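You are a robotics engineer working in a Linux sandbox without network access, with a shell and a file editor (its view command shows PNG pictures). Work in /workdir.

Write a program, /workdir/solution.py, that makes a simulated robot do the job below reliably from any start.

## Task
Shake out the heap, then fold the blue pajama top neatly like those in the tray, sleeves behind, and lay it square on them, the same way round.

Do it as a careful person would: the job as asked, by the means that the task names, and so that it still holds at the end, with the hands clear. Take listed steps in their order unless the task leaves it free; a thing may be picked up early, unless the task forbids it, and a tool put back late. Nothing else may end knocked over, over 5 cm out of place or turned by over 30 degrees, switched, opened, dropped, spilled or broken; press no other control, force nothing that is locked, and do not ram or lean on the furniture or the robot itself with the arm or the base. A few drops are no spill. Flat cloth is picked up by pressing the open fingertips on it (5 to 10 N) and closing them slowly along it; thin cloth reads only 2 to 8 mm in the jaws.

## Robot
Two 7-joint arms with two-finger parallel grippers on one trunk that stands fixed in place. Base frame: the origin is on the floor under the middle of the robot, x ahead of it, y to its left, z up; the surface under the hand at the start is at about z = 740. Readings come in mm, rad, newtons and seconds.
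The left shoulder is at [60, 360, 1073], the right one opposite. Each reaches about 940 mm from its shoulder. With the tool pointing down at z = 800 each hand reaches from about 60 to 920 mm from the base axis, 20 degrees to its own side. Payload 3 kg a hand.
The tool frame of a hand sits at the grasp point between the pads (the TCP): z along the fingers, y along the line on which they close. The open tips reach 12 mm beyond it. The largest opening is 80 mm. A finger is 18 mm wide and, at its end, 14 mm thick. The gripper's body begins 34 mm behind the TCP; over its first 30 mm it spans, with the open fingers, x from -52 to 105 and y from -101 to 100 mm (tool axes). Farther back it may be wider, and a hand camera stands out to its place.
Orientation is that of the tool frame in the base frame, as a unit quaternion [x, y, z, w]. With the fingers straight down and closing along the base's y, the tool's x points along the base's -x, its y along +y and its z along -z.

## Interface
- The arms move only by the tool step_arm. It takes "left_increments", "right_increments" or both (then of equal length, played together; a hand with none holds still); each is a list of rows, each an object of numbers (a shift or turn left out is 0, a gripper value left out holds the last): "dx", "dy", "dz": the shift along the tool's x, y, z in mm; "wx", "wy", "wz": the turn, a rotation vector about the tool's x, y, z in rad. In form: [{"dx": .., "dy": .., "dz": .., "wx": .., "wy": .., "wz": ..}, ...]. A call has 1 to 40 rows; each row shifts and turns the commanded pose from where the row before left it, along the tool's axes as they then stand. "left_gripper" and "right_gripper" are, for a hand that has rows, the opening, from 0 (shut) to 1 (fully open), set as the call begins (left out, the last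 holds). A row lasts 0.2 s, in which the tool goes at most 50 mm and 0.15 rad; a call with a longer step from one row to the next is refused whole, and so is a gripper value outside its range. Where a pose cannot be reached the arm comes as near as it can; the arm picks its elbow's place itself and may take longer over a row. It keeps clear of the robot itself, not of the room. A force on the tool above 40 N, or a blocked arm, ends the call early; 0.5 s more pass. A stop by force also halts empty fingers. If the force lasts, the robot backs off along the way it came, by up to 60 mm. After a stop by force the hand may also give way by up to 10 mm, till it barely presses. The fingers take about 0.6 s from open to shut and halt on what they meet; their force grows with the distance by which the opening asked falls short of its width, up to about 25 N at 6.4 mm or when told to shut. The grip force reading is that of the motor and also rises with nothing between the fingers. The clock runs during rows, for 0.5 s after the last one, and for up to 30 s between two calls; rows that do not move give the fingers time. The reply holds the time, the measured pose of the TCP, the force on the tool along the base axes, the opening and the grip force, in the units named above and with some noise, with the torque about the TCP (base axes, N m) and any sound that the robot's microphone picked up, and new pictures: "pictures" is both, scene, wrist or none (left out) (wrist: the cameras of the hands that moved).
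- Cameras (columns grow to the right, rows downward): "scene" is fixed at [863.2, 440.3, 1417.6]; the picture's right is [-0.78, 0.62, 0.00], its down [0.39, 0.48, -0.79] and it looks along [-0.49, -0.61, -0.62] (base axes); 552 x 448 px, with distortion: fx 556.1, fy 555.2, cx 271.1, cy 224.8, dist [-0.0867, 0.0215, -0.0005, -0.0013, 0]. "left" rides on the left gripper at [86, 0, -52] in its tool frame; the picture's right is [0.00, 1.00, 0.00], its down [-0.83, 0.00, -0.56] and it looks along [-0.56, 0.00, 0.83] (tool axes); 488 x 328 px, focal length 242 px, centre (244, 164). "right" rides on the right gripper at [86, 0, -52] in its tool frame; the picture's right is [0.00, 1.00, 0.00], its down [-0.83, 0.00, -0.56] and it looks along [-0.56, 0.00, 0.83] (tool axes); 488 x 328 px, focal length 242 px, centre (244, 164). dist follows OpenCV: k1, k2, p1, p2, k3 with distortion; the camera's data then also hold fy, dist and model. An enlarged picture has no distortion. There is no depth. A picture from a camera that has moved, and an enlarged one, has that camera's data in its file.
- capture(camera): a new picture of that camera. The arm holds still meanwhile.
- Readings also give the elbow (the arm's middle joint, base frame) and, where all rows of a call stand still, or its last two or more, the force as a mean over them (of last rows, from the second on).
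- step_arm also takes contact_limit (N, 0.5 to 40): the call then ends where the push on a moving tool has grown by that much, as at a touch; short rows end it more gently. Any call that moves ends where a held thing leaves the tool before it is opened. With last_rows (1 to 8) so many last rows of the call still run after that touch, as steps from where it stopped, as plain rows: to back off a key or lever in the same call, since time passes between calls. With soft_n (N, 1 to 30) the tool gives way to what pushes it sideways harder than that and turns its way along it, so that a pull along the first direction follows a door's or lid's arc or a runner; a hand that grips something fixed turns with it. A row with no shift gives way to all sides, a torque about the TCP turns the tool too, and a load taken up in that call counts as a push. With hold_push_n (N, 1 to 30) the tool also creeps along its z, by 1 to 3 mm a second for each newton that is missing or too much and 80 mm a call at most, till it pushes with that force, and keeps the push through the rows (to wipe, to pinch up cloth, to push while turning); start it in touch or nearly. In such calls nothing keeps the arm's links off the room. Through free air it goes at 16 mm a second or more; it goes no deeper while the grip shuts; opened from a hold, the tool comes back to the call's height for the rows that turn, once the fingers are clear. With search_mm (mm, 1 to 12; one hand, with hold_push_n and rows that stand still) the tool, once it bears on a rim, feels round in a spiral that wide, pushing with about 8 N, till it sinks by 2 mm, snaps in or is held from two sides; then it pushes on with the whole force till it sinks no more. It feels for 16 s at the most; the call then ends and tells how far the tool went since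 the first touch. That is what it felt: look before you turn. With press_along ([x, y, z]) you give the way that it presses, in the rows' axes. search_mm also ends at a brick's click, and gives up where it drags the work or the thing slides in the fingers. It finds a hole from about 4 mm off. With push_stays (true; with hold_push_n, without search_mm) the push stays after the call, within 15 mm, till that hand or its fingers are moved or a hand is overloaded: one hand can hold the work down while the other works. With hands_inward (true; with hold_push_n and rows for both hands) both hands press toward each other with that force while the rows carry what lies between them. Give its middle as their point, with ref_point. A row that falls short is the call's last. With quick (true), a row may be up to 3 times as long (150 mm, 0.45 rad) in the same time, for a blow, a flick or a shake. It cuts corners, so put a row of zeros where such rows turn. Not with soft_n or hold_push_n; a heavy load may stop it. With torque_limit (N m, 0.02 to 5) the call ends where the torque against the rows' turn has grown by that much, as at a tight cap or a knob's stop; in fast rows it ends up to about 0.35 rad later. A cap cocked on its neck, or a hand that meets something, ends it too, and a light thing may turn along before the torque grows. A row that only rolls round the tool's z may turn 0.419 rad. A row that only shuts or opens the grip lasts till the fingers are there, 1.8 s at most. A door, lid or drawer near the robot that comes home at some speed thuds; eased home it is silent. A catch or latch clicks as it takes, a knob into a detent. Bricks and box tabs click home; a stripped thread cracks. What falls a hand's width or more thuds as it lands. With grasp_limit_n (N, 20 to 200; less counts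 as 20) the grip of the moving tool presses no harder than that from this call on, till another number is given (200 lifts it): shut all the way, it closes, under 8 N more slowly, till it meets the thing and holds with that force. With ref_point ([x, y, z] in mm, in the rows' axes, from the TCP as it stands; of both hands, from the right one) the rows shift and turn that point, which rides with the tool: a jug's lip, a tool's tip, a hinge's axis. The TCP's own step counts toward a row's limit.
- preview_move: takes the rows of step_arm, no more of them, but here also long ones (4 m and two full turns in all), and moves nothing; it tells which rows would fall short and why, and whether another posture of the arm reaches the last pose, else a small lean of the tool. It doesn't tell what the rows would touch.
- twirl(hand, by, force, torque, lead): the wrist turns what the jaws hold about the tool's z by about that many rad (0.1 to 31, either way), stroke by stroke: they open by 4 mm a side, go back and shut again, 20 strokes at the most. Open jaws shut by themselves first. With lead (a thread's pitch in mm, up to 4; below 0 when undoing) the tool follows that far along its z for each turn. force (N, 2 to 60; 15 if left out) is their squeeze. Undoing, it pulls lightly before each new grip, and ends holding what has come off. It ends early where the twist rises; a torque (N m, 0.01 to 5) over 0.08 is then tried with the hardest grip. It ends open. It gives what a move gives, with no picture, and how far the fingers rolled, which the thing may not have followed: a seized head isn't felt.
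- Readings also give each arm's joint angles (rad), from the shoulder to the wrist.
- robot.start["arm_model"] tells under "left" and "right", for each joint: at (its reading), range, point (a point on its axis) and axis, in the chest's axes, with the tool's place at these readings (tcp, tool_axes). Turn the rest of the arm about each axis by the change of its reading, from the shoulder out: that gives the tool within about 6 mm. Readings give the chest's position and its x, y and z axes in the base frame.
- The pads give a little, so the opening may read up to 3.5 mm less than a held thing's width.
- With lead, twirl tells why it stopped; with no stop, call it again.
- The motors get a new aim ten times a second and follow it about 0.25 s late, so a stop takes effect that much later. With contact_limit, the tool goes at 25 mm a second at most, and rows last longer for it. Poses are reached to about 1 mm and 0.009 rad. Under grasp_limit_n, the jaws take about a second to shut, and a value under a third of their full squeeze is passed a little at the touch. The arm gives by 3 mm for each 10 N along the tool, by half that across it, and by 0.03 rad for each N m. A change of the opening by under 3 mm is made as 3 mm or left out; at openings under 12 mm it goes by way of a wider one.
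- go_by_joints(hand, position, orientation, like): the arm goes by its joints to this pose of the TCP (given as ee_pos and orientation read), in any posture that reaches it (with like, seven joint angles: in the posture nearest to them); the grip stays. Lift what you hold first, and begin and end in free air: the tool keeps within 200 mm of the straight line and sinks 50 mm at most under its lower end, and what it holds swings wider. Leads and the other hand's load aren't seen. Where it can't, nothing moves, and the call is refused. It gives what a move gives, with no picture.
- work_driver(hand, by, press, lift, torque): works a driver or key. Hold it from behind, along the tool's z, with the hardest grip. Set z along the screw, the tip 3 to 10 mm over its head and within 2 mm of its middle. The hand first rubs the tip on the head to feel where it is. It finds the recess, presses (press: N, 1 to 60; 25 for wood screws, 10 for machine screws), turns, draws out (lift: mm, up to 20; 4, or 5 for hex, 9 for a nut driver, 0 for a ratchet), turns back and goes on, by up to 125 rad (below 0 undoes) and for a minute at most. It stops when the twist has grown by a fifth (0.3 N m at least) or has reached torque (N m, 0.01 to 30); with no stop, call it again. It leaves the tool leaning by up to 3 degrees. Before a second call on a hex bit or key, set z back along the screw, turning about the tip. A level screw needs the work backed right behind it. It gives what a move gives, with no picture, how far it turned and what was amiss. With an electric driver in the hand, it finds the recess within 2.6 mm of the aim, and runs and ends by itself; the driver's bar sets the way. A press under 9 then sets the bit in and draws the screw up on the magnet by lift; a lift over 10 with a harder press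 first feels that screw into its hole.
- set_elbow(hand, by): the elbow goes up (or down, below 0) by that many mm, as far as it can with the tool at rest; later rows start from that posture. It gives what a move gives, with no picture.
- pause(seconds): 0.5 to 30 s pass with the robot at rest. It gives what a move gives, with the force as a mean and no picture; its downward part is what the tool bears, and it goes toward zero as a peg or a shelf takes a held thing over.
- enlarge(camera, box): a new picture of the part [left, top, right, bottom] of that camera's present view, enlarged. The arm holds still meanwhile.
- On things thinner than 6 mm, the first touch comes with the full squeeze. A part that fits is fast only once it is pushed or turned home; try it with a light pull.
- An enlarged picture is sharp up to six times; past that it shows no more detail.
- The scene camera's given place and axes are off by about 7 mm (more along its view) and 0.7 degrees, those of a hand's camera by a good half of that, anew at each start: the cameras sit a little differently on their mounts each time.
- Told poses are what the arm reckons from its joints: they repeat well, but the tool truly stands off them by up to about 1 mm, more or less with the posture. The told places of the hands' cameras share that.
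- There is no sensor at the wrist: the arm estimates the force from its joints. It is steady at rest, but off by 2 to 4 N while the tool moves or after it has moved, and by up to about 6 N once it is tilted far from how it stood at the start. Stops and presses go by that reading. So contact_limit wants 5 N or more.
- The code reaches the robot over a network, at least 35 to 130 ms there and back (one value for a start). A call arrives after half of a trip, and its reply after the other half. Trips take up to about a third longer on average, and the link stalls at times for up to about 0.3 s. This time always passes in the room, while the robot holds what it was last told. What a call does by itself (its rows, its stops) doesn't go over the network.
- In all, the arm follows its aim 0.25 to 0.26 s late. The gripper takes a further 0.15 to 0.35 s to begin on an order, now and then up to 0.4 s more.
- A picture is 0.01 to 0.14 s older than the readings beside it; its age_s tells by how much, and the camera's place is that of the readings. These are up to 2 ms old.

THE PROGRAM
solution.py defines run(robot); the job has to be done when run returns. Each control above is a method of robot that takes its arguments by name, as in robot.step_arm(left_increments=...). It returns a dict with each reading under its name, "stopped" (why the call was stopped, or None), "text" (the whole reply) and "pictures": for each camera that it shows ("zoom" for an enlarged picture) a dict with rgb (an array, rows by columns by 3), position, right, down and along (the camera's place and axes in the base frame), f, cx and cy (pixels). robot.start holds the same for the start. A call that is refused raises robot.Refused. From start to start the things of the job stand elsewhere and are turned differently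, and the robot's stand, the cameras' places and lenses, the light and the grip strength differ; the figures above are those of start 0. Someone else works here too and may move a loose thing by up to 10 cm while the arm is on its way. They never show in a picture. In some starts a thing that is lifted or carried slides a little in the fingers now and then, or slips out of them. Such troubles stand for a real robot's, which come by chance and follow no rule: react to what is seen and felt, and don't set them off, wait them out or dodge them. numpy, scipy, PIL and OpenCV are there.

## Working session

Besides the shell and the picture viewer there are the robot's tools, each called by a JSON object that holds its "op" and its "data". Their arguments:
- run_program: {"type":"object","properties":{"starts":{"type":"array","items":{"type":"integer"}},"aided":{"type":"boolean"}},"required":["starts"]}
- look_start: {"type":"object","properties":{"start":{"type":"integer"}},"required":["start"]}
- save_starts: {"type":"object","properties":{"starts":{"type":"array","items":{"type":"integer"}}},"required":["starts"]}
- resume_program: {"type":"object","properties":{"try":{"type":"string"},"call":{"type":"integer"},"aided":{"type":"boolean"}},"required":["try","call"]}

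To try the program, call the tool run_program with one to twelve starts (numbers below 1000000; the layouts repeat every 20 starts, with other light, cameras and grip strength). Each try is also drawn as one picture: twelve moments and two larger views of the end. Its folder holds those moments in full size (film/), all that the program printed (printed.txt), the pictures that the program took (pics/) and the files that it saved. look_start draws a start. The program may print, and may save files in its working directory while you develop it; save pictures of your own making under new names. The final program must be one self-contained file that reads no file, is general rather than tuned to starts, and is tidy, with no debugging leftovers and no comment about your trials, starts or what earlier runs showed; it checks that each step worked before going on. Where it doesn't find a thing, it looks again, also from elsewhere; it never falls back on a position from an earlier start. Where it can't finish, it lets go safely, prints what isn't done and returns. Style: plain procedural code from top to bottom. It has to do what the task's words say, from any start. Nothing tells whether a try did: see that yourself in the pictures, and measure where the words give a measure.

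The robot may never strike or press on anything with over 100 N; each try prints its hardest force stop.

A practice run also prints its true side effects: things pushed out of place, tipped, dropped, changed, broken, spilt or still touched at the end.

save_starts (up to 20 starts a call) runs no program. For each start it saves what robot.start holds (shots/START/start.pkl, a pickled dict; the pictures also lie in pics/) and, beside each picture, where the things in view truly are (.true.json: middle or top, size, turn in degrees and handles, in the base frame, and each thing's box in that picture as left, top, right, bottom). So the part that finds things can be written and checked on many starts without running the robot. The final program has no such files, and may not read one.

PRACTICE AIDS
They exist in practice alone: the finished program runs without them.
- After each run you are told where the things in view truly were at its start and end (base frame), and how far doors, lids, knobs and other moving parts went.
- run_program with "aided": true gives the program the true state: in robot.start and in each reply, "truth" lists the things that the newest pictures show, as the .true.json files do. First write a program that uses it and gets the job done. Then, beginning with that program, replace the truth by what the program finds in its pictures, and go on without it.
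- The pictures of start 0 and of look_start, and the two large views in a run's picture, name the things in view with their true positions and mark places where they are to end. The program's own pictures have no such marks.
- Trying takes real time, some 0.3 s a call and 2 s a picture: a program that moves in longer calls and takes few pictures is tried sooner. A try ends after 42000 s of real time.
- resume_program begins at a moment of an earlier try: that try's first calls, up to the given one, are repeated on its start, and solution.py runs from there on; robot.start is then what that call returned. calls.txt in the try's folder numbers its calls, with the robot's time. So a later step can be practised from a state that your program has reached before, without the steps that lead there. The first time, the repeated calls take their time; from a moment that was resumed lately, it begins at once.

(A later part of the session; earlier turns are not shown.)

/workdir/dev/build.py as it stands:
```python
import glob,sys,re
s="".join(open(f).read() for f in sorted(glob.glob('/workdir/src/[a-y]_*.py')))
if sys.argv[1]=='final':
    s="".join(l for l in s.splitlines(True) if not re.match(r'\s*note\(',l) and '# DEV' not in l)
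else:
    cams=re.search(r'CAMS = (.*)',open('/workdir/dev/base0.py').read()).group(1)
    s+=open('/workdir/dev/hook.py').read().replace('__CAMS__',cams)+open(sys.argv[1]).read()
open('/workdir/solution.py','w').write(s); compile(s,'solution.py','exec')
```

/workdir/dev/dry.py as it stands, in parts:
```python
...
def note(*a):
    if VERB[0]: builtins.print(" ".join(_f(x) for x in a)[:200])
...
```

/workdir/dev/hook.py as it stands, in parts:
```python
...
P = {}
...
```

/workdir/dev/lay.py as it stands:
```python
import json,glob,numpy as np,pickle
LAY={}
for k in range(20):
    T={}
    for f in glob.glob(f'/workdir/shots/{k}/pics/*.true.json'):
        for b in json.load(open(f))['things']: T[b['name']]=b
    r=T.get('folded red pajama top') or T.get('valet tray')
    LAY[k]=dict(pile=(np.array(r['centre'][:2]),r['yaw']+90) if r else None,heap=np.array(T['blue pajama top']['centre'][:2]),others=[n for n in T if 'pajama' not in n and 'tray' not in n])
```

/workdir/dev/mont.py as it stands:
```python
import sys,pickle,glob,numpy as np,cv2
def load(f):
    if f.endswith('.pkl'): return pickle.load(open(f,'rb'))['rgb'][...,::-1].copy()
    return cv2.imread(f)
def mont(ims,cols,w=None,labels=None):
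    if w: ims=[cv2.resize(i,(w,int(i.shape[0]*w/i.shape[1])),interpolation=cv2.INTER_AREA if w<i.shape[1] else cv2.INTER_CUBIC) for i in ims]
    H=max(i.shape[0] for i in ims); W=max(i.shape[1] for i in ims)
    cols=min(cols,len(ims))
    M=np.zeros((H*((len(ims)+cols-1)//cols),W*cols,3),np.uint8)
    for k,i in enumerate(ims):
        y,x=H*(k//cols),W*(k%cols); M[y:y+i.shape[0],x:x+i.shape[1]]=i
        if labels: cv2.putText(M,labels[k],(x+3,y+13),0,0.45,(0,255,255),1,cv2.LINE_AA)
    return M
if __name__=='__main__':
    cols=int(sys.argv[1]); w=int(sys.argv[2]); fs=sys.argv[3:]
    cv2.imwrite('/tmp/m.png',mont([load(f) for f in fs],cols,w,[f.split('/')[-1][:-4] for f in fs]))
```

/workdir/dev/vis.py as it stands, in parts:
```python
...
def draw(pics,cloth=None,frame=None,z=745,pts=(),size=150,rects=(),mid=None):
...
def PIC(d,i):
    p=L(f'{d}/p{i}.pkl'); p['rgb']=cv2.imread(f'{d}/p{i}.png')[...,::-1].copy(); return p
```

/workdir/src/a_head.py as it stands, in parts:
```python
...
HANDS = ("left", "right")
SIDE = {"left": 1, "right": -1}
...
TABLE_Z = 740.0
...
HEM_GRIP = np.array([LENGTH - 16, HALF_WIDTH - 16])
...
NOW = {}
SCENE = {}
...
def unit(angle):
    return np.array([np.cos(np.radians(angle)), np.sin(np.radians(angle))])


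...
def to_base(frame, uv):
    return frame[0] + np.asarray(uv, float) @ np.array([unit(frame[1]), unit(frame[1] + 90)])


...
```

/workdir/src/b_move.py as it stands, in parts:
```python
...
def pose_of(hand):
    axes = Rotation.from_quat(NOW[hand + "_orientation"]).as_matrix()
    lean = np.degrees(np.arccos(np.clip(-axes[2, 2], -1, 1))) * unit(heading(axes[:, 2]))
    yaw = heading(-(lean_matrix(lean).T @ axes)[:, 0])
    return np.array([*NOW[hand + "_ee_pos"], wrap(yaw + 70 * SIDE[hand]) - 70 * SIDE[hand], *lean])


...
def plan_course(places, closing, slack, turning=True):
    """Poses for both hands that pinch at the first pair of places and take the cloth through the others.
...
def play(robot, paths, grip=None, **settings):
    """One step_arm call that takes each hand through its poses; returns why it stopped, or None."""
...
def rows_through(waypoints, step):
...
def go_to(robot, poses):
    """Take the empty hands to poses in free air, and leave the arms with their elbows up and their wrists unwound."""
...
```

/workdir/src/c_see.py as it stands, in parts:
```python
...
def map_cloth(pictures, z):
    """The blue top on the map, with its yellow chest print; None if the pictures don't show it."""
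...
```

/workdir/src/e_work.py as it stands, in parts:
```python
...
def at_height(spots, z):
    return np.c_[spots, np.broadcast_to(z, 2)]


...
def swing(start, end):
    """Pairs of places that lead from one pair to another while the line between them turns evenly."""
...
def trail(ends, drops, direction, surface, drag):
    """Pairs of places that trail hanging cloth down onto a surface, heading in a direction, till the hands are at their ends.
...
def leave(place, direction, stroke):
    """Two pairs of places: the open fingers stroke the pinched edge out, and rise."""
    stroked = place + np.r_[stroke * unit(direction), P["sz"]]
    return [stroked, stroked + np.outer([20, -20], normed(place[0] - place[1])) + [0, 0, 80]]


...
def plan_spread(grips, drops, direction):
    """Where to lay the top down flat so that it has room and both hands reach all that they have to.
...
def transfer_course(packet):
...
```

{"op": "run_program", "data": {"starts": [0,3,7,12,8,2,14,16,19,4,10,1], "aided": true}}

```text
start 0: the program ran to its end; ended at 164 s after 97 calls; force stops 0; side effects: none; picture: runs/010_start0/film.png
truly, at the start (base frame, mm): blue pajama top middle [562.0, 17.0, 772.0], its own corners (two of the hem, then the upper outer ends) [[484.0, 33.0, 741.0], [557.0, 22.0, 741.0], [585.0, -91.0, 741.0], [528.0, 105.0, 741.0]], the middle of its top edge [638.0, -26.0, 745.0], 20% lying open; folded red pajama top middle [398.0, -373.0, 776.0], turned -61.0 degrees; folded yellow pajama top middle [401.0, -385.0, 755.0], turned -63.0 degrees; valet tray middle [400.0, -378.0, 747.0], turned -62.0 degrees
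truly, at the end (base frame, mm): blue pajama top middle [364.0, -381.0, 797.0], its own corners (two of the hem, then the upper outer ends) [[366.0, -259.0, 771.0], [447.0, -408.0, 803.0], [435.0, -419.0, 803.0], [407.0, -368.0, 800.0]], the middle of its top edge [480.0, -317.0, 788.0], 32% lying open; folded red pajama top middle [398.0, -373.0, 776.0], turned -61.0 degrees; folded yellow pajama top middle [401.0, -385.0, 755.0], turned -63.0 degrees; valet tray middle [400.0, -378.0, 747.0], turned -62.0 degrees

start 3: the program ran to its end; ended at 179 s after 97 calls; force stops 0; side effects: none; picture: runs/010_start3/film.png
truly, at the start (base frame, mm): blue pajama top middle [686.0, -84.0, 772.0], its own corners (two of the hem, then the upper outer ends) [[609.0, -66.0, 741.0], [681.0, -79.0, 741.0], [707.0, -192.0, 741.0], [655.0, 5.0, 741.0]], the middle of its top edge [761.0, -129.0, 745.0], 20% lying open; folded red pajama top middle [436.0, -448.0, 776.0], turned -90.0 degrees; valet tray middle [435.0, -453.0, 747.0], turned -91.0 degrees
truly, at the end (base frame, mm): blue pajama top middle [364.0, -379.0, 775.0], its own corners (two of the hem, then the upper outer ends) [[501.0, -379.0, 814.0], [517.0, -514.0, 802.0], [253.0, -372.0, 756.0], [339.0, -314.0, 756.0]], the middle of its top edge [238.0, -268.0, 742.0], 45% lying open; folded red pajama top middle [436.0, -448.0, 776.0], turned -90.0 degrees; folded yellow pajama top middle [435.0, -457.0, 755.0], turned -92.0 degrees; valet tray middle [435.0, -453.0, 747.0], turned -91.0 degrees

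start 7: the program ran to its end; ended at 165 s after 89 calls; force stops 1, the hardest at 54 N; side effects: pajama top is still touched; picture: runs/010_start7/film.png
truly, at the start (base frame, mm): blue pajama top middle [652.0, -122.0, 772.0], its own corners (two of the hem, then the upper outer ends) [[577.0, -94.0, 741.0], [647.0, -116.0, 741.0], [657.0, -232.0, 741.0], [632.0, -29.0, 741.0]], the middle of its top edge [719.0, -176.0, 745.0], 20% lying open; folded red pajama top middle [383.0, -350.0, 776.0], turned -106.0 degrees; folded yellow pajama top middle [378.0, -358.0, 755.0], turned -109.0 degrees; valet tray middle [380.0, -355.0, 747.0], turned -107.0 degrees
truly, at the end (base frame, mm): blue pajama top middle [352.0, -355.0, 800.0], its own corners (two of the hem, then the upper outer ends) [[417.0, -298.0, 791.0], [393.0, -437.0, 790.0], [378.0, -441.0, 799.0], [381.0, -326.0, 801.0]], the middle of its top edge [474.0, -391.0, 788.0], 29% lying open; folded red pajama top middle [377.0, -342.0, 776.0], turned -105.0 degrees; folded yellow pajama top middle [372.0, -351.0, 755.0], turned -108.0 degrees; valet tray middle [373.0, -353.0, 747.0], turned -106.0 degrees

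start 12: the program ran to its end; ended at 152 s after 86 calls; force stops 0; side effects: pajama top is still touched; picture: runs/010_start12/film.png
truly, at the start (base frame, mm): blue pajama top middle [630.0, 3.0, 772.0], its own corners (two of the hem, then the upper outer ends) [[556.0, 32.0, 741.0], [625.0, 9.0, 741.0], [633.0, -107.0, 741.0], [612.0, 96.0, 741.0]], the middle of its top edge [696.0, -53.0, 745.0], 21% lying open; folded red pajama top middle [376.0, -413.0, 776.0], turned -65.0 degrees; valet tray middle [377.0, -418.0, 747.0], turned -66.0 degrees
truly, at the end (base frame, mm): blue pajama top middle [331.0, -184.0, 818.0], its own corners (two of the hem, then the upper outer ends) [[329.0, -170.0, 985.0], [279.0, -286.0, 986.0], [232.0, -169.0, 755.0], [364.0, -141.0, 756.0]], the middle of its top edge [280.0, -61.0, 742.0], 29% lying open; folded red pajama top middle [376.0, -413.0, 776.0], turned -65.0 degrees; folded yellow pajama top middle [379.0, -423.0, 755.0], turned -67.0 degrees; valet tray middle [377.0, -418.0, 747.0], turned -66.0 degrees

start 8: the program ran to its end; ended at 65 s after 39 calls; force stops 1, the hardest at 50 N; side effects: pajama top is still touched; picture: runs/010_start8/film.png
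truly, at the start (base frame, mm): blue pajama top middle [704.0, -213.0, 772.0], its own corners (two of the hem, then the upper outer ends) [[625.0, -205.0, 741.0], [698.0, -209.0, 741.0], [738.0, -319.0, 741.0], [662.0, -129.0, 741.0]], the middle of its top edge [784.0, -249.0, 745.0], 21% lying open; folded red pajama top middle [476.0, -488.0, 776.0], turned -92.0 degrees; folded yellow pajama top middle [475.0, -499.0, 755.0], turned -94.0 degrees; valet tray middle [475.0, -493.0, 747.0], turned -93.0 degrees
truly, at the end (base frame, mm): blue pajama top middle [508.0, 181.0, 967.0], its own corners (two of the hem, then the upper outer ends) [[684.0, 186.0, 1161.0], [402.0, 117.0, 1145.0], [335.0, 169.0, 864.0], [671.0, 193.0, 849.0]], the middle of its top edge [481.0, 213.0, 775.0], 22% lying open

start 2: the program ran to its end; ended at 175 s after 97 calls; force stops 0; side effects: none; picture: runs/010_start2/film.png
truly, at the start (base frame, mm): blue pajama top middle [642.0, -27.0, 772.0], its own corners (two of the hem, then the upper outer ends) [[564.0, -41.0, 741.0], [635.0, -24.0, 741.0], [703.0, -118.0, 741.0], [577.0, 43.0, 741.0]], the middle of its top edge [728.0, -39.0, 745.0], 20% lying open; folded red pajama top middle [465.0, -348.0, 776.0], turned -82.0 degrees; valet tray middle [465.0, -353.0, 747.0], turned -83.0 degrees
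truly, at the end (base frame, mm): blue pajama top middle [405.0, -288.0, 781.0], its own corners (two of the hem, then the upper outer ends) [[545.0, -313.0, 803.0], [553.0, -363.0, 804.0], [343.0, -254.0, 773.0], [395.0, -234.0, 762.0]], the middle of its top edge [305.0, -167.0, 742.0], 40% lying open; folded red pajama top middle [465.0, -348.0, 776.0], turned -82.0 degrees; folded yellow pajama top middle [467.0, -351.0, 755.0], turned -85.0 degrees; valet tray middle [465.0, -353.0, 747.0], turned -83.0 degrees

start 14: the program ran to its end; ended at 184 s after 97 calls; force stops 0; side effects: none; picture: runs/010_start14/film.png
truly, at the start (base frame, mm): blue pajama top middle [656.0, -23.0, 772.0], its own corners (two of the hem, then the upper outer ends) [[579.0, -6.0, 741.0], [651.0, -18.0, 741.0], [677.0, -131.0, 741.0], [624.0, 66.0, 741.0]], the middle of its top edge [731.0, -68.0, 745.0], 21% lying open; folded red pajama top middle [404.0, -434.0, 776.0], turned -116.0 degrees; valet tray middle [401.0, -438.0, 747.0], turned -117.0 degrees
truly, at the end (base frame, mm): blue pajama top middle [391.0, -433.0, 799.0], its own corners (two of the hem, then the upper outer ends) [[509.0, -365.0, 761.0], [388.0, -513.0, 791.0], [384.0, -509.0, 800.0], [478.0, -415.0, 798.0]], the middle of its top edge [487.0, -520.0, 788.0], 34% lying open; folded red pajama top middle [404.0, -434.0, 776.0], turned -116.0 degrees; folded yellow pajama top middle [398.0, -436.0, 755.0], turned -119.0 degrees; valet tray middle [401.0, -438.0, 747.0], turned -117.0 degrees

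start 16: the program ran to its end; ended at 180 s after 99 calls; force stops 0; side effects: none; picture: runs/010_start16/film.png
truly, at the start (base frame, mm): blue pajama top middle [710.0, 20.0, 772.0], its own corners (two of the hem, then the upper outer ends) [[634.0, 44.0, 741.0], [705.0, 26.0, 741.0], [721.0, -89.0, 741.0], [686.0, 112.0, 741.0]], the middle of its top edge [781.0, -31.0, 745.0], 21% lying open; folded red pajama top middle [547.0, -437.0, 776.0], turned -71.0 degrees; folded yellow pajama top middle [549.0, -442.0, 755.0], turned -74.0 degrees; valet tray middle [547.0, -442.0, 747.0], turned -73.0 degrees
truly, at the end (base frame, mm): blue pajama top middle [497.0, -485.0, 791.0], its own corners (two of the hem, then the upper outer ends) [[617.0, -366.0, 804.0], [634.0, -465.0, 797.0], [565.0, -536.0, 790.0], [338.0, -487.0, 743.0]], the middle of its top edge [541.0, -560.0, 774.0], 37% lying open; folded red pajama top middle [555.0, -433.0, 776.0], turned -71.0 degrees; folded yellow pajama top middle [549.0, -442.0, 755.0], turned -74.0 degrees; valet tray middle [547.0, -442.0, 747.0], turned -73.0 degrees

start 19: the program ran to its end; ended at 194 s after 96 calls; force stops 0; side effects: none; picture: runs/010_start19/film.png
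truly, at the start (base frame, mm): blue pajama top middle [745.0, 177.0, 772.0], its own corners (two of the hem, then the upper outer ends) [[670.0, 205.0, 741.0], [740.0, 183.0, 741.0], [750.0, 67.0, 741.0], [726.0, 270.0, 741.0]], the middle of its top edge [812.0, 122.0, 745.0], 21% lying open; folded red pajama top middle [478.0, -188.0, 776.0], turned -86.0 degrees; folded yellow pajama top middle [480.0, -195.0, 755.0], turned -89.0 degrees; valet tray middle [477.0, -194.0, 747.0], turned -87.0 degrees
truly, at the end (base frame, mm): blue pajama top middle [465.0, -189.0, 800.0], its own corners (two of the hem, then the upper outer ends) [[526.0, -112.0, 788.0], [548.0, -255.0, 792.0], [501.0, -223.0, 801.0], [464.0, -152.0, 796.0]], the middle of its top edge [596.0, -165.0, 785.0], 31% lying open; folded red pajama top middle [478.0, -188.0, 776.0], turned -86.0 degrees; folded yellow pajama top middle [480.0, -195.0, 755.0], turned -89.0 degrees; valet tray middle [477.0, -194.0, 747.0], turned -87.0 degrees

start 4: the program ran to its end; ended at 186 s after 92 calls; force stops 0; side effects: pajama top is still touched; picture: runs/010_start4/film.png
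truly, at the start (base frame, mm): blue pajama top middle [694.0, 4.0, 772.0], its own corners (two of the hem, then the upper outer ends) [[616.0, -8.0, 741.0], [687.0, 7.0, 741.0], [753.0, -89.0, 741.0], [632.0, 76.0, 741.0]], the middle of its top edge [780.0, -10.0, 745.0], 20% lying open; folded red pajama top middle [532.0, -364.0, 776.0], turned -107.0 degrees; folded yellow pajama top middle [527.0, -371.0, 755.0], turned -110.0 degrees; valet tray middle [529.0, -368.0, 747.0], turned -108.0 degrees
truly, at the end (base frame, mm): blue pajama top middle [418.0, -363.0, 806.0], its own corners (two of the hem, then the upper outer ends) [[482.0, -293.0, 904.0], [462.0, -422.0, 894.0], [440.0, -396.0, 815.0], [350.0, -311.0, 741.0]], the middle of its top edge [414.0, -445.0, 838.0], 27% lying open; folded red pajama top middle [532.0, -364.0, 776.0], turned -107.0 degrees; folded yellow pajama top middle [527.0, -371.0, 755.0], turned -110.0 degrees; valet tray middle [529.0, -368.0, 747.0], turned -108.0 degrees

start 10: the program ran to its end; ended at 182 s after 97 calls; force stops 0; side effects: none; picture: runs/010_start10/film.png
truly, at the start (base frame, mm): blue pajama top middle [648.0, 53.0, 772.0], its own corners (two of the hem, then the upper outer ends) [[577.0, 17.0, 741.0], [640.0, 53.0, 741.0], [733.0, -18.0, 741.0], [567.0, 101.0, 741.0]], the middle of its top edge [734.0, 65.0, 745.0], 20% lying open; folded red pajama top middle [531.0, -363.0, 776.0], turned -100.0 degrees; folded yellow pajama top middle [528.0, -376.0, 755.0], turned -103.0 degrees; valet tray middle [529.0, -368.0, 747.0], turned -101.0 degrees
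truly, at the end (base frame, mm): blue pajama top middle [512.0, -350.0, 798.0], its own corners (two of the hem, then the upper outer ends) [[612.0, -284.0, 790.0], [591.0, -436.0, 791.0], [545.0, -413.0, 797.0], [535.0, -317.0, 795.0]], the middle of its top edge [624.0, -360.0, 788.0], 30% lying open; folded red pajama top middle [531.0, -363.0, 776.0], turned -100.0 degrees; folded yellow pajama top middle [528.0, -375.0, 755.0], turned -103.0 degrees; valet tray middle [529.0, -368.0, 747.0], turned -101.0 degrees

start 1: the program ran to its end; ended at 38 s after 25 calls; force stops 0; side effects: none; picture: runs/010_start1/film.png
truly, at the start (base frame, mm): blue pajama top middle [662.0, 170.0, 772.0], its own corners (two of the hem, then the upper outer ends) [[583.0, 176.0, 741.0], [656.0, 174.0, 741.0], [698.0, 65.0, 741.0], [619.0, 254.0, 741.0]], the middle of its top edge [742.0, 135.0, 745.0], 20% lying open; folded red pajama top middle [434.0, -211.0, 776.0], turned -86.0 degrees; folded yellow pajama top middle [436.0, -217.0, 755.0], turned -89.0 degrees; valet tray middle [433.0, -216.0, 747.0], turned -88.0 degrees
truly, at the end (base frame, mm): blue pajama top middle [413.0, 172.0, 747.0], its own corners (two of the hem, then the upper outer ends) [[593.0, 339.0, 742.0], [594.0, 16.0, 744.0], [337.0, -62.0, 745.0], [335.0, 350.0, 763.0]], the middle of its top edge [447.0, 163.0, 746.0], 66% lying open; folded red pajama top middle [434.0, -211.0, 776.0], turned -86.0 degrees; folded yellow pajama top middle [436.0, -217.0, 755.0], turned -89.0 degrees; valet tray middle [433.0, -216.0, 747.0], turned -88.0 degrees
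```

```bash
cd /workdir/runs; cat > ../dev/fin.py <<'E'
# fin.py run cellpx : per start the last table views and the final close-ups
exec(open('/workdir/dev/vis.py').read())
import os,glob
run,w=sys.argv[1],int(sys.argv[2]); n=int(sys.argv[3]) if len(sys.argv)>3 else 2; ims=[];labs=[]
for d in sorted(glob.glob(f'{run}_*'),key=lambda d:int(d.split('start')[1])):
    rows=[r for r in map(str.split,open(d+'/maps.txt')) if r[1].endswith('z') and len(r)>2]
    if len(rows)<4: continue
    for r in rows[-n:]:
        pics=[PIC(d,i) for i in r[1:]]; z=float(r[0]); c=map_cloth(pics,z)
        ims.append(draw(pics,c,None,z,size=int(max(75,np.ptp(c['border'],axis=0).max()/4+8)))); labs.append(d.split('start')[1]+':'+r[1])
    zs=[f for f in sorted(glob.glob(d+'/p*z.png')) if f[-8:-4]>rows[-1][2]][-2:]
    for f in zs: ims.append(cv2.imread(f)); labs.append(f[-8:-4])
    for _ in range(2-len(zs)): ims.append(np.zeros((10,10,3),np.uint8)); labs.append('')
cv2.imwrite('/tmp/m.png',mont(ims,(1540//w)//(n+2)*(n+2),w,labs))
E
cat > ../dev/lg.sh <<'E'
for d in /workdir/runs/$1_*; do echo "== ${d##*start}"; grep -E "${2:-variant|strip|packet|final|SHORT|PRINT}|^[A-Za-z.]*(Error|Refused)" $d/log.txt | grep -v "^ " | sed -E 's/\} \{frame.*//; s/frame:\[\[[-0-9. ]*\] [-0-9.]*\] //; s/^#([0-9]+) t[0-9]+/\1/' | cut -c1-${3:-170}; done
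E
bash ../dev/lg.sh 010 "variant|packet|SHORT"; python3 ../dev/fin.py 010 190
```

```text
== 0
0 variant 0 {drag:50 end:1 top:40 tin:14 tv:20 op:30 sin:15 hop:30 hin:10 stroke:45 sz:-6}
81 packet {length:231 width:181 excess:4 fill:0.96}
== 1
0 variant 1 {drag:50 end:-1 top:40 tin:36 tv:20 op:26 sin:9 hop:26 hin:14 stroke:45 sz:4}
24 SHORT left [340 349 796 -90 0.16 0] [340 349 865 -90 0 0]
RuntimeError: the left hand fell short of its goal
== 10
0 variant 10 {drag:50 end:1 top:32 tin:10 tv:20 op:26 sin:9 hop:36 hin:16 stroke:45 sz:4}
81 packet {length:220 width:188 excess:11 fill:0.96}
== 12
0 variant 12 {drag:50 end:-1 top:40 tin:36 tv:20 op:26 sin:9 hop:30 hin:10 stroke:45 sz:-6}
80 packet {length:220 width:207 excess:7 fill:0.94}
RuntimeError: stopped in row 19 (right hand): the arm was blocked; the commanded pose is now the measured one
== 14
0 variant 14 {drag:50 end:1 top:32 tin:10 tv:20 op:30 sin:15 hop:30 hin:10 stroke:45 sz:4}
81 packet {length:231 width:185 excess:2.79 fill:0.94}
== 16
0 variant 16 {drag:50 end:-1 top:40 tin:36 tv:20 op:30 sin:15 hop:36 hin:16 stroke:45 sz:4}
71 SHORT right [580 -131 780 22 18 7] [580 -131 762 22 17 7]
83 packet {length:227 width:197 excess:3 fill:0.94}
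== 19
0 variant 19 {drag:50 end:1 top:40 tin:14 tv:20 op:30 sin:15 hop:26 hin:14 stroke:45 sz:4}
81 packet {length:219 width:187 excess:4 fill:0.95}
Refused: it found no way there; nothing moved
== 2
0 variant 2 {drag:50 end:-1 top:46 tin:32 tv:20 op:26 sin:9 hop:26 hin:14 stroke:45 sz:-6}
81 packet {length:222 width:187 excess:6 fill:0.96}
== 3
0 variant 3 {drag:50 end:-1 top:46 tin:32 tv:20 op:30 sin:15 hop:36 hin:16 stroke:45 sz:-6}
80 packet {length:233 width:191 excess:6 fill:0.94}
== 4
0 variant 4 {drag:50 end:-1 top:46 tin:32 tv:20 op:26 sin:9 hop:30 hin:10 stroke:45 sz:4}
73 SHORT left [688 -128 777 -184 7 -1.06] [688 -128 762 -184 7 -0.98]
85 packet {length:222 width:183 excess:8 fill:0.95}
RuntimeError: stopped in row 10 (right hand): the arm was blocked; the commanded pose is now the measured one
== 7
0 variant 7 {drag:50 end:1 top:32 tin:10 tv:20 op:30 sin:15 hop:26 hin:14 stroke:45 sz:-6}
80 packet {length:231 width:195 excess:8 fill:0.94}
RuntimeError: stopped in row 2 (right hand): the force on the tool passed its limit at 54 N (the readings are from after the stop); the commanded pose is now the measured
== 8
0 variant 8 {drag:50 end:1 top:40 tin:14 tv:20 op:26 sin:9 hop:36 hin:16 stroke:45 sz:-6}
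RuntimeError: stopped in row 3 (left hand): the force on the tool passed its limit at 50 N (the readings are from after the stop); the commanded pose is now the measured 
```

View /tmp/m.png

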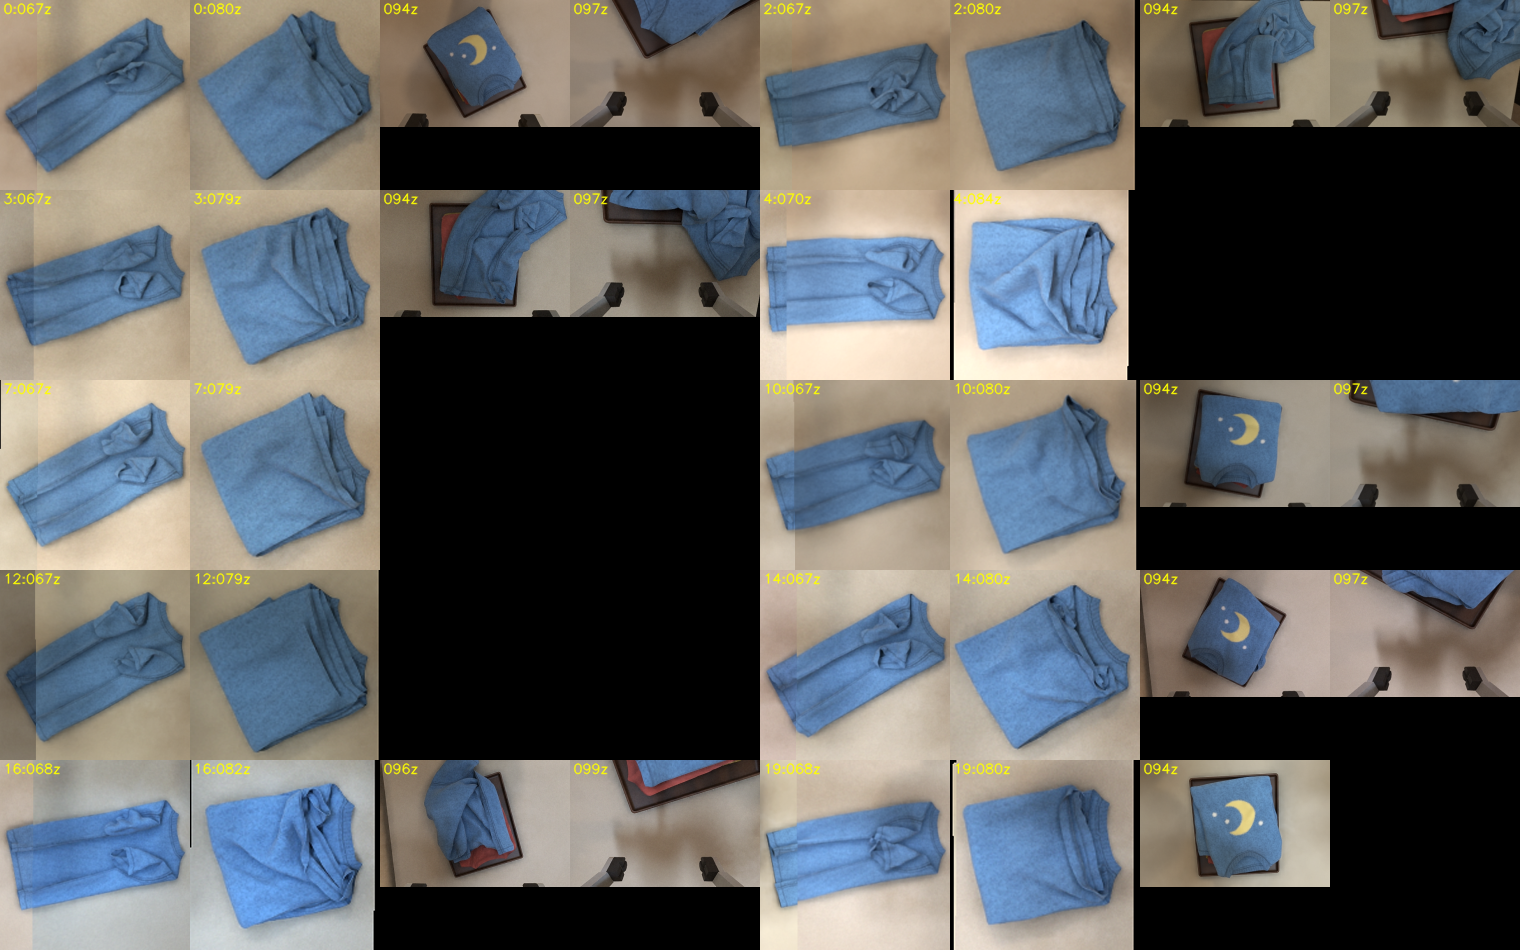

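```bash
cd /workdir/runs; python3 ../dev/mont.py 4 380 010_start{0,10,14,19}/p094z.png 010_start0/p080z.png 010_start0/p086s.png 010_start0/p087s.png 010_start0/p088s.png 010_start14/p080z.png 010_start14/p086s.png 010_start14/p087s.png 010_start14/p088s.png; grep -h final 010_start{0,10,14,19}/log.txt | cut -c1-190; t() { grep -v "^    T" 010_start$1/trace.txt | tail -$2 | cut -c1-200; }; echo 8; t 8 11; echo 1; t 1 5; echo 12; t 12 8; echo 7; t 7 11; echo 4; t 4 5; grep -h -B2 "would meet" 010_start{16,4}/trace.txt | cut -c1-200
```

```text
#93 t161 final {frame:[[489 -304] -148] length:254 width:192 excess:6 fill:0.95} {frame:[[492 -321] -150] length:219 width:177 excess:4 fill:0.96 z:776 middle:[398 -376]}
#93 t178 final {frame:[[643 -357] 174] length:236 width:204 excess:8 fill:0.95} {frame:[[639 -375] 171] length:215 width:173 excess:4 fill:0.96 z:776 middle:[533 -359]}
#93 t179 final {frame:[[513 -487] 154] length:250 width:213 excess:13 fill:0.93} {frame:[[504 -479] 155] length:217 width:176 excess:2.35 fill:0.95 z:776 middle:[405 -434]}
#93 t191 final {frame:[[603 -176] -172] length:240 width:206 excess:5 fill:0.94} {frame:[[589 -181] -175] length:215 width:173 excess:4 fill:0.96 z:783 middle:[482 -191]}
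8
    r [427.0, 65.0, 1177.8] F[0.50 -1.70 -1.60] gap 3.2 37.3 q[0.2, -0.1, 0.5, 2.0, 0.3, 1.2, -1.2] el[84 -311 1395]
#38 t63.0 r736 step_arm 7 {quick:True} stop=None
    l [684.4, 141.7, 1177.4] F[0.30 0.60 -1.70] gap 2.9 37.4 q[-0.2, 0.4, 0.7, 1.4, -0.5, 1.5, -2.7] el[246 337 1341]
    r [428.4, 65.4, 1177.2] F[0.50 -0.50 -1.30] gap 3.2 36.9 q[0.3, -0.1, 0.5, 1.9, 0.3, 1.2, -1.2] el[85 -311 1395]
#39 t65.0 r756 step_arm 6 {} stop=stopped in row 3 (left hand): the force on the tool passed its limit at 50 N (the readings are from after the stop); the commanded pose is now the measured one
    l [669.1, 185.1, 1174.1] F[-1.00 -0.70 0.90] gap 2.9 36.8 q[-0.7, 0.7, 1.5, 1.5, -0.9, 1.6, -2.5] el[266 429 1317]
    r [409.8, 112.8, 1173.4] F[0.60 1.30 -2.20] gap 3.2 37.0 q[0.3, -0.0, 0.6, 1.9, 0.2, 1.1, -1.1] el[102 -300 1391]
    ! the left forearm leant on something, up to 92 N
    ! hardest press of base, trunk or arm so far: 39 N
    ! stops so far: 1, the hardest at 50 N
    ! stopped in row 3 (left hand): the force on the tool passed its limit at 50 N (the readings are from after the stop); the commanded pose is now the measured one
1
    ! left hand out of reach, approached as far as the arm can: row 2 (row 2: joint 4 at its end (1 is at the shoulder); short by 20.0 mm and 0.0 rad)
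#25 t38.4 r505 step_arm 3 {} stop=None
    l [340.2, 348.9, 796.4] F[-0.80 -1.20 0.90] gap 40.4 0.0 q[-0.6, 0.1, 0.4, 3.0, -0.6, 0.1, -1.1] el[160 384 1383]
    r [340.3, -49.2, 832.1] F[0 -0.50 -1.30] gap 39.7 0.0 q[0.6, 0.1, 0.2, 2.7, -0.1, 0.3, -0.7] el[152 -274 1374]
    ! left hand out of reach, approached as far as the arm can: row 1 (row 1: joint 4 at its end (1 is at the shoulder); short by 22.0 mm and 0.0 rad)
12
    l [519.9, 146.3, 997.2] F[-0.40 0.10 -1.10] gap 2.8 26.5 q[0.3, 0.1, 0.1, 2.2, 0.1, 1.1, -2.3] el[156 322 1383]
    r [369.0, 79.3, 996.5] F[0.20 2.70 -1.90] gap 3.6 27.3 q[-0.8, 0.2, 1.7, 2.4, -0.1, 0.5, 0.4] el[155 -342 1385]
#86 t152.3 r1517 step_arm 30 {pictures:both} stop=stopped in row 19 (right hand): the arm was blocked; the commanded pose is now the measured one
    l [355.5, -142.2, 999.7] F[0.40 0.70 -0.90] gap 2.8 27.2 q[0.6, 0.3, 0.3, 1.9, 0.4, 1.1, -0.9] el[177 245 1355]
    r [318.4, -302.3, 998.4] F[-0.50 1.10 -1.70] gap 3.6 27.1 q[-2.0, 1.3, 1.9, 2.7, -0.6, 1.5, -0.8] el[21 -660 1196]
    ! the right forearm leant on something, up to 23 N
    ! stops so far: 1
    ! stopped in row 19 (right hand): the arm was blocked; the commanded pose is now the measured one
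7
#87 t162.5 r1776 step_arm 19 {pictures:both} stop=None
    l [315.0, -252.1, 816.1] F[0.60 -1.00 1.60] gap 2.9 33.9 q[0.5, 1.0, 0.7, 1.6, 0.0, 1.0, 1.7] el[296 175 1202]
    r [274.6, -403.8, 814.7] F[1.10 0.20 1.70] gap 5.4 33.8 q[0.5, -0.1, -0.9, 3.0, 0.3, 0.7, -2.1] el[118 -401 1392]
#88 t163.9 r1808 step_arm 1 {pictures:both left_gripper:0.62 right_gripper:0.62} stop=None
    l [313.2, -251.0, 817.8] F[-2.70 5 10] gap 48.6 0.1 q[0.5, 1.0, 0.7, 1.6, 0.0, 0.9, 1.7] el[296 176 1205]
    r [273.2, -404.7, 818.1] F[-11 -1.70 27] gap 47.2 0.0 q[0.5, -0.1, -0.9, 3.0, 0.3, 0.7, -2.1] el[110 -407 1392]
#89 t164.8 r1832 step_arm 6 {} stop=stopped in row 2 (right hand): the force on the tool passed its limit at 54 N (the readings are from after the stop); the commanded pose is now the measured one
    l [308.4, -250.4, 818.7] F[2.00 1.60 2.40] gap 49.7 0.2 q[0.5, 0.9, 0.7, 1.6, 0.0, 0.9, 1.7] el[292 178 1213]
    r [268.2, -406.6, 818.8] F[1.40 -1.70 4] gap 49.7 0.1 q[0.5, -0.1, -0.9, 3.0, 0.2, 0.7, -2.0] el[99 -413 1393]
    ! stops so far: 1, the hardest at 54 N
    ! stopped in row 2 (right hand): the force on the tool passed its limit at 54 N (the readings are from after the stop); the commanded pose is now the measured one
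4
    l [503.7, -285.1, 906.1] F[-0.50 2.30 -2.00] gap 3.1 28.3 q[0.4, 1.0, 0.8, 1.4, -0.6, 0.8, -0.7] el[309 192 1201]
    r [464.5, -423.6, 907.4] F[0.10 0 -2.60] gap 3.5 27.0 q[-1.9, 1.1, 1.6, 2.6, -1.0, 1.0, -0.7] el[32 -656 1208]
    ! the right forearm leant on something, up to 14 N
    ! stops so far: 1
    ! stopped in row 10 (right hand): the arm was blocked; the commanded pose is now the measured one
    l [735.1, 160.8, 1245.6] F[0.40 0.60 0.20] gap 4.1 4.9 q[-0.4, 0.9, 1.6, 1.1, -1.3, 1.8, -2.6] el[319 370 1272]
    r [465.1, 93.4, 1209.3] F[1.10 1.30 0.90] gap 3.5 9.1 q[0.2, -0.0, 0.6, 1.9, 0.3, 1.0, -0.9] el[105 -306 1392]
    ! right hand out of reach, approached as far as the arm can: row 1 (row 1: the arm would meet the other arm; short by 42.0 mm and 0.0 rad)
--
    l [738.9, -101.2, 761.1] F[0.70 0 1.00] gap 36.0 0.0 q[0.1, 1.5, 1.0, 0.9, -1.4, 1.0, -2.2] el[366 246 1058]
    r [580.5, -131.0, 780.2] F[0 -1.40 0.30] gap 36.0 0.0 q[0.4, 0.6, -0.0, 2.3, -0.3, -0.1, 0.3] el[282 -272 1296]
    ! right hand out of reach, approached as far as the arm can: row 4 (row 4: the arm would meet the other arm; short by 18.0 mm and 0.0 rad)
--
    l [687.9, -128.1, 777.1] F[-0.20 0 -1.70] gap 29.9 0.0 q[0.2, 1.5, 1.1, 0.9, -1.3, 1.2, -2.2] el[361 233 1069]
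    r [536.6, -135.0, 761.9] F[0.10 1.20 0] gap 30.4 0.1 q[0.5, 0.6, -0.2, 2.4, -0.6, -0.2, 0.6] el[276 -256 1295]
    ! left hand out of reach, approached as far as the arm can: row 4 (row 4: the arm would meet the other arm; short by 15.0 mm and 0.0 rad)
--
    l [688.3, -127.3, 768.0] F[1.20 0.60 -1.20] gap 29.9 0.1 q[0.2, 1.5, 1.1, 0.9, -1.3, 1.2, -2.2] el[360 231 1064]
    r [537.0, -136.2, 761.9] F[-0.70 4 -2.50] gap 30.4 0.1 q[0.5, 0.6, -0.2, 2.4, -0.6, -0.1, 0.6] el[276 -259 1296]
    ! left hand out of reach, approached as far as the arm can: row 1 (row 1: the arm would meet the other arm; short by 6.0 mm and 0.0 rad)
```

View /tmp/m.png

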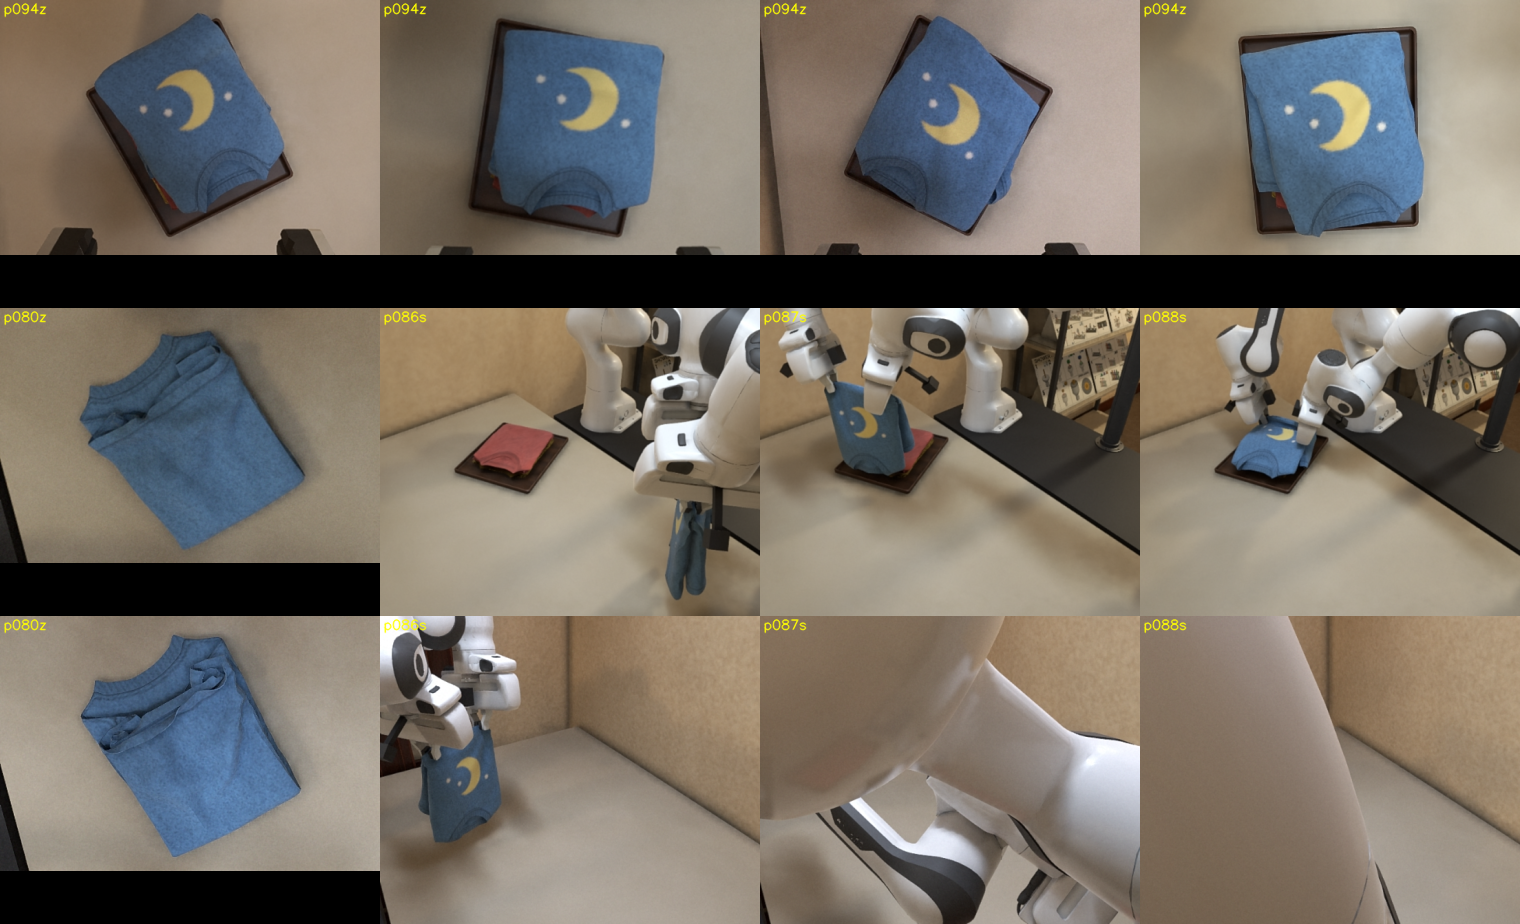

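```bash
cd /workdir; python3 - <<'E'
exec(open('/workdir/dev/lay.py').read())
L={k:(v['pile'][0].tolist(),v['pile'][1]) for k,v in LAY.items()}
open('dev/air_common.py','w').write('''
LAYP = %r
EDGE={0:176,12:168,14:174,16:322,19:272,2:272,3:224,4:322,7:170,8:266,10:322,1:225}
def setup(k):
    m,h=LAYP[k]; m=np.array(m)
    SCENE.update(pile=dict(frame=(m+108*unit(h),h+180),length=216,width=174,z=780,middle=m),edge=EDGE.get(k,m[0]-205),left=m[1]+1000,right=-max(abs(m[1])+200,480))
'''%L)
E
cat dev/air_common.py > dev/v4.py; cat >> dev/v4.py <<'E'
def variant(k): return dict(k=k, drag=50, end=1, top=36, tin=12, tv=20, stroke=30, sz=0)
def dev_run(spy):
    robot = spy.r; k = P["k"]; setup(k); LOG = []
    def rec(tag):
        LOG.append((tag, [NOW[h + "_joint angles"] for h in HANDS], [pose_of(h) for h in HANDS], NOW["clock"], [l for l in NOW["text"].split("\n") if not l.startswith(("left_", "right_", "clock", "chest", "left joints", "right joints"))]))
    grips = HEM_GRIP * [[1, 1], [1, -1]]; goal = plan_spread(grips, [416] * 2, 0)
    lay = trail(to_base(goal, grips), [416] * 2, goal[1], TABLE_Z, 50); y = max(LAYP[k][0][1] + 380, 0); x = max(SCENE["edge"] + 50, 340) + 235
    sp = np.array([[x, y + 140], [x, y - 140]]); lf = [at_height(sp, 754), at_height(sp, 800)]; lf += swing(lf[-1] + [0, 0, 150], at_height(lay[2][:, :2], lay[0][:, 2] + 20))
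    C = {"spread": plan_course(lf + lay + leave(lay[-1], goal[1], 30), 90, 25)[0]}
    sp = to_base(goal, [[420, 74], [420, -74]]); pl = [at_height(sp - 170 * (1 - unit(a)[0]) * unit(goal[1]), 754 + 130 * unit(a)[1] + a / 8) for a in (0, 35, 70, 110, 145, 180)]
    C["hem"] = plan_course(pl, goal[1], 8, False)[0]
    C["A"] = transfer_course(dict(frame=goal, length=228, width=188))[0]
    P.update(end=-1, tin=32); C["B"] = transfer_course(dict(frame=goal, length=228, width=188))[0]
    look = {h: np.array([520, 60 + 165 * SIDE[h], 1170, -90 * SIDE[h], 0, 8 * SIDE[h]]) for h in HANDS}
    out = robot.preview_move(left_increments=[dict(dy=-300), dict(dy=-200)], right_increments=[dict(dx=-100), dict(dx=-30)]); note("preview", {a: b for a, b in out.items() if a not in ("pictures", "truth")})
    for n in (1, 40):
        for name, course in C.items():
            try: go_to(robot, look)
            except robot.Refused as e: note("refused", name, e)
            rec((n, name, "look"))
            course = [{h: np.r_[p[:2], max(p[2], 885), p[3:]] for h, p in w.items()} for w in course]
            for part, seg in enumerate((course[:1], course[1:])):
                paths = rows_through(seg, 40)
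                for i in range(0, len(paths["left"]), n):
                    try: s = play(robot, {h: p[i:i + n] for h, p in paths.items()}, grip=0)
                    except robot.Refused as e: note("refused", name, i, e); break
                    rec((n, name, part))
                    if s: break
            pickle.dump(LOG, open("air.pkl", "wb"))
E
python3 dev/build.py dev/v4.py
```

```text
(no output)
```

{"op": "run_program", "data": {"starts": [8,12,4,19], "aided": true}}

```text
start 8: the program ran to its end; ended at 218 s after 141 calls; force stops 0; side effects: none; picture: runs/011_start8/film.png
truly, at the start (base frame, mm): blue pajama top middle [704.0, -213.0, 772.0], its own corners (two of the hem, then the upper outer ends) [[625.0, -205.0, 741.0], [698.0, -209.0, 741.0], [738.0, -319.0, 741.0], [662.0, -129.0, 741.0]], the middle of its top edge [784.0, -249.0, 745.0], 21% lying open; folded red pajama top middle [476.0, -488.0, 776.0], turned -92.0 degrees; folded yellow pajama top middle [475.0, -499.0, 755.0], turned -94.0 degrees; valet tray middle [475.0, -493.0, 747.0], turned -93.0 degrees
truly, at the end (base frame, mm): blue pajama top middle [704.0, -213.0, 772.0], its own corners (two of the hem, then the upper outer ends) [[625.0, -205.0, 741.0], [698.0, -209.0, 741.0], [738.0, -319.0, 741.0], [662.0, -129.0, 741.0]], the middle of its top edge [784.0, -249.0, 745.0], 21% lying open; folded red pajama top middle [476.0, -488.0, 776.0], turned -92.0 degrees; folded yellow pajama top middle [475.0, -499.0, 755.0], turned -94.0 degrees; valet tray middle [475.0, -493.0, 747.0], turned -93.0 degrees

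start 12: the program ran to its end; ended at 239 s after 162 calls; force stops 0; side effects: none; picture: runs/011_start12/film.png
truly, at the start (base frame, mm): blue pajama top middle [630.0, 3.0, 772.0], its own corners (two of the hem, then the upper outer ends) [[556.0, 32.0, 741.0], [625.0, 9.0, 741.0], [633.0, -107.0, 741.0], [612.0, 96.0, 741.0]], the middle of its top edge [696.0, -53.0, 745.0], 21% lying open; folded red pajama top middle [376.0, -413.0, 776.0], turned -65.0 degrees; valet tray middle [377.0, -418.0, 747.0], turned -66.0 degrees
truly, at the end (base frame, mm): blue pajama top middle [630.0, 3.0, 772.0], its own corners (two of the hem, then the upper outer ends) [[556.0, 32.0, 741.0], [625.0, 9.0, 741.0], [633.0, -107.0, 741.0], [612.0, 96.0, 741.0]], the middle of its top edge [696.0, -53.0, 745.0], 21% lying open; folded red pajama top middle [376.0, -413.0, 776.0], turned -65.0 degrees; folded yellow pajama top middle [379.0, -423.0, 755.0], turned -67.0 degrees; valet tray middle [377.0, -418.0, 747.0], turned -66.0 degrees

start 4: the program ran to its end; ended at 313 s after 203 calls; force stops 0; side effects: none; picture: runs/011_start4/film.png
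truly, at the start (base frame, mm): blue pajama top middle [694.0, 4.0, 772.0], its own corners (two of the hem, then the upper outer ends) [[616.0, -8.0, 741.0], [687.0, 7.0, 741.0], [753.0, -89.0, 741.0], [632.0, 76.0, 741.0]], the middle of its top edge [780.0, -10.0, 745.0], 20% lying open; folded red pajama top middle [532.0, -364.0, 776.0], turned -107.0 degrees; folded yellow pajama top middle [527.0, -371.0, 755.0], turned -110.0 degrees; valet tray middle [529.0, -368.0, 747.0], turned -108.0 degrees
truly, at the end (base frame, mm): blue pajama top middle [694.0, 4.0, 772.0], its own corners (two of the hem, then the upper outer ends) [[616.0, -8.0, 741.0], [687.0, 7.0, 741.0], [753.0, -89.0, 741.0], [632.0, 76.0, 741.0]], the middle of its top edge [780.0, -10.0, 745.0], 20% lying open; folded red pajama top middle [532.0, -364.0, 776.0], turned -107.0 degrees; folded yellow pajama top middle [527.0, -371.0, 755.0], turned -110.0 degrees; valet tray middle [529.0, -368.0, 747.0], turned -108.0 degrees

start 19: the program ran to its end; ended at 274 s after 184 calls; force stops 0; side effects: none; picture: runs/011_start19/film.png
truly, at the start (base frame, mm): blue pajama top middle [745.0, 177.0, 772.0], its own corners (two of the hem, then the upper outer ends) [[670.0, 205.0, 741.0], [740.0, 183.0, 741.0], [750.0, 67.0, 741.0], [726.0, 270.0, 741.0]], the middle of its top edge [812.0, 122.0, 745.0], 21% lying open; folded red pajama top middle [478.0, -188.0, 776.0], turned -86.0 degrees; folded yellow pajama top middle [480.0, -195.0, 755.0], turned -89.0 degrees; valet tray middle [477.0, -194.0, 747.0], turned -87.0 degrees
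truly, at the end (base frame, mm): blue pajama top middle [745.0, 177.0, 772.0], its own corners (two of the hem, then the upper outer ends) [[670.0, 205.0, 741.0], [740.0, 183.0, 741.0], [750.0, 67.0, 741.0], [726.0, 270.0, 741.0]], the middle of its top edge [812.0, 122.0, 745.0], 21% lying open; folded red pajama top middle [478.0, -188.0, 776.0], turned -86.0 degrees; folded yellow pajama top middle [480.0, -195.0, 755.0], turned -89.0 degrees; valet tray middle [477.0, -194.0, 747.0], turned -87.0 degrees
```

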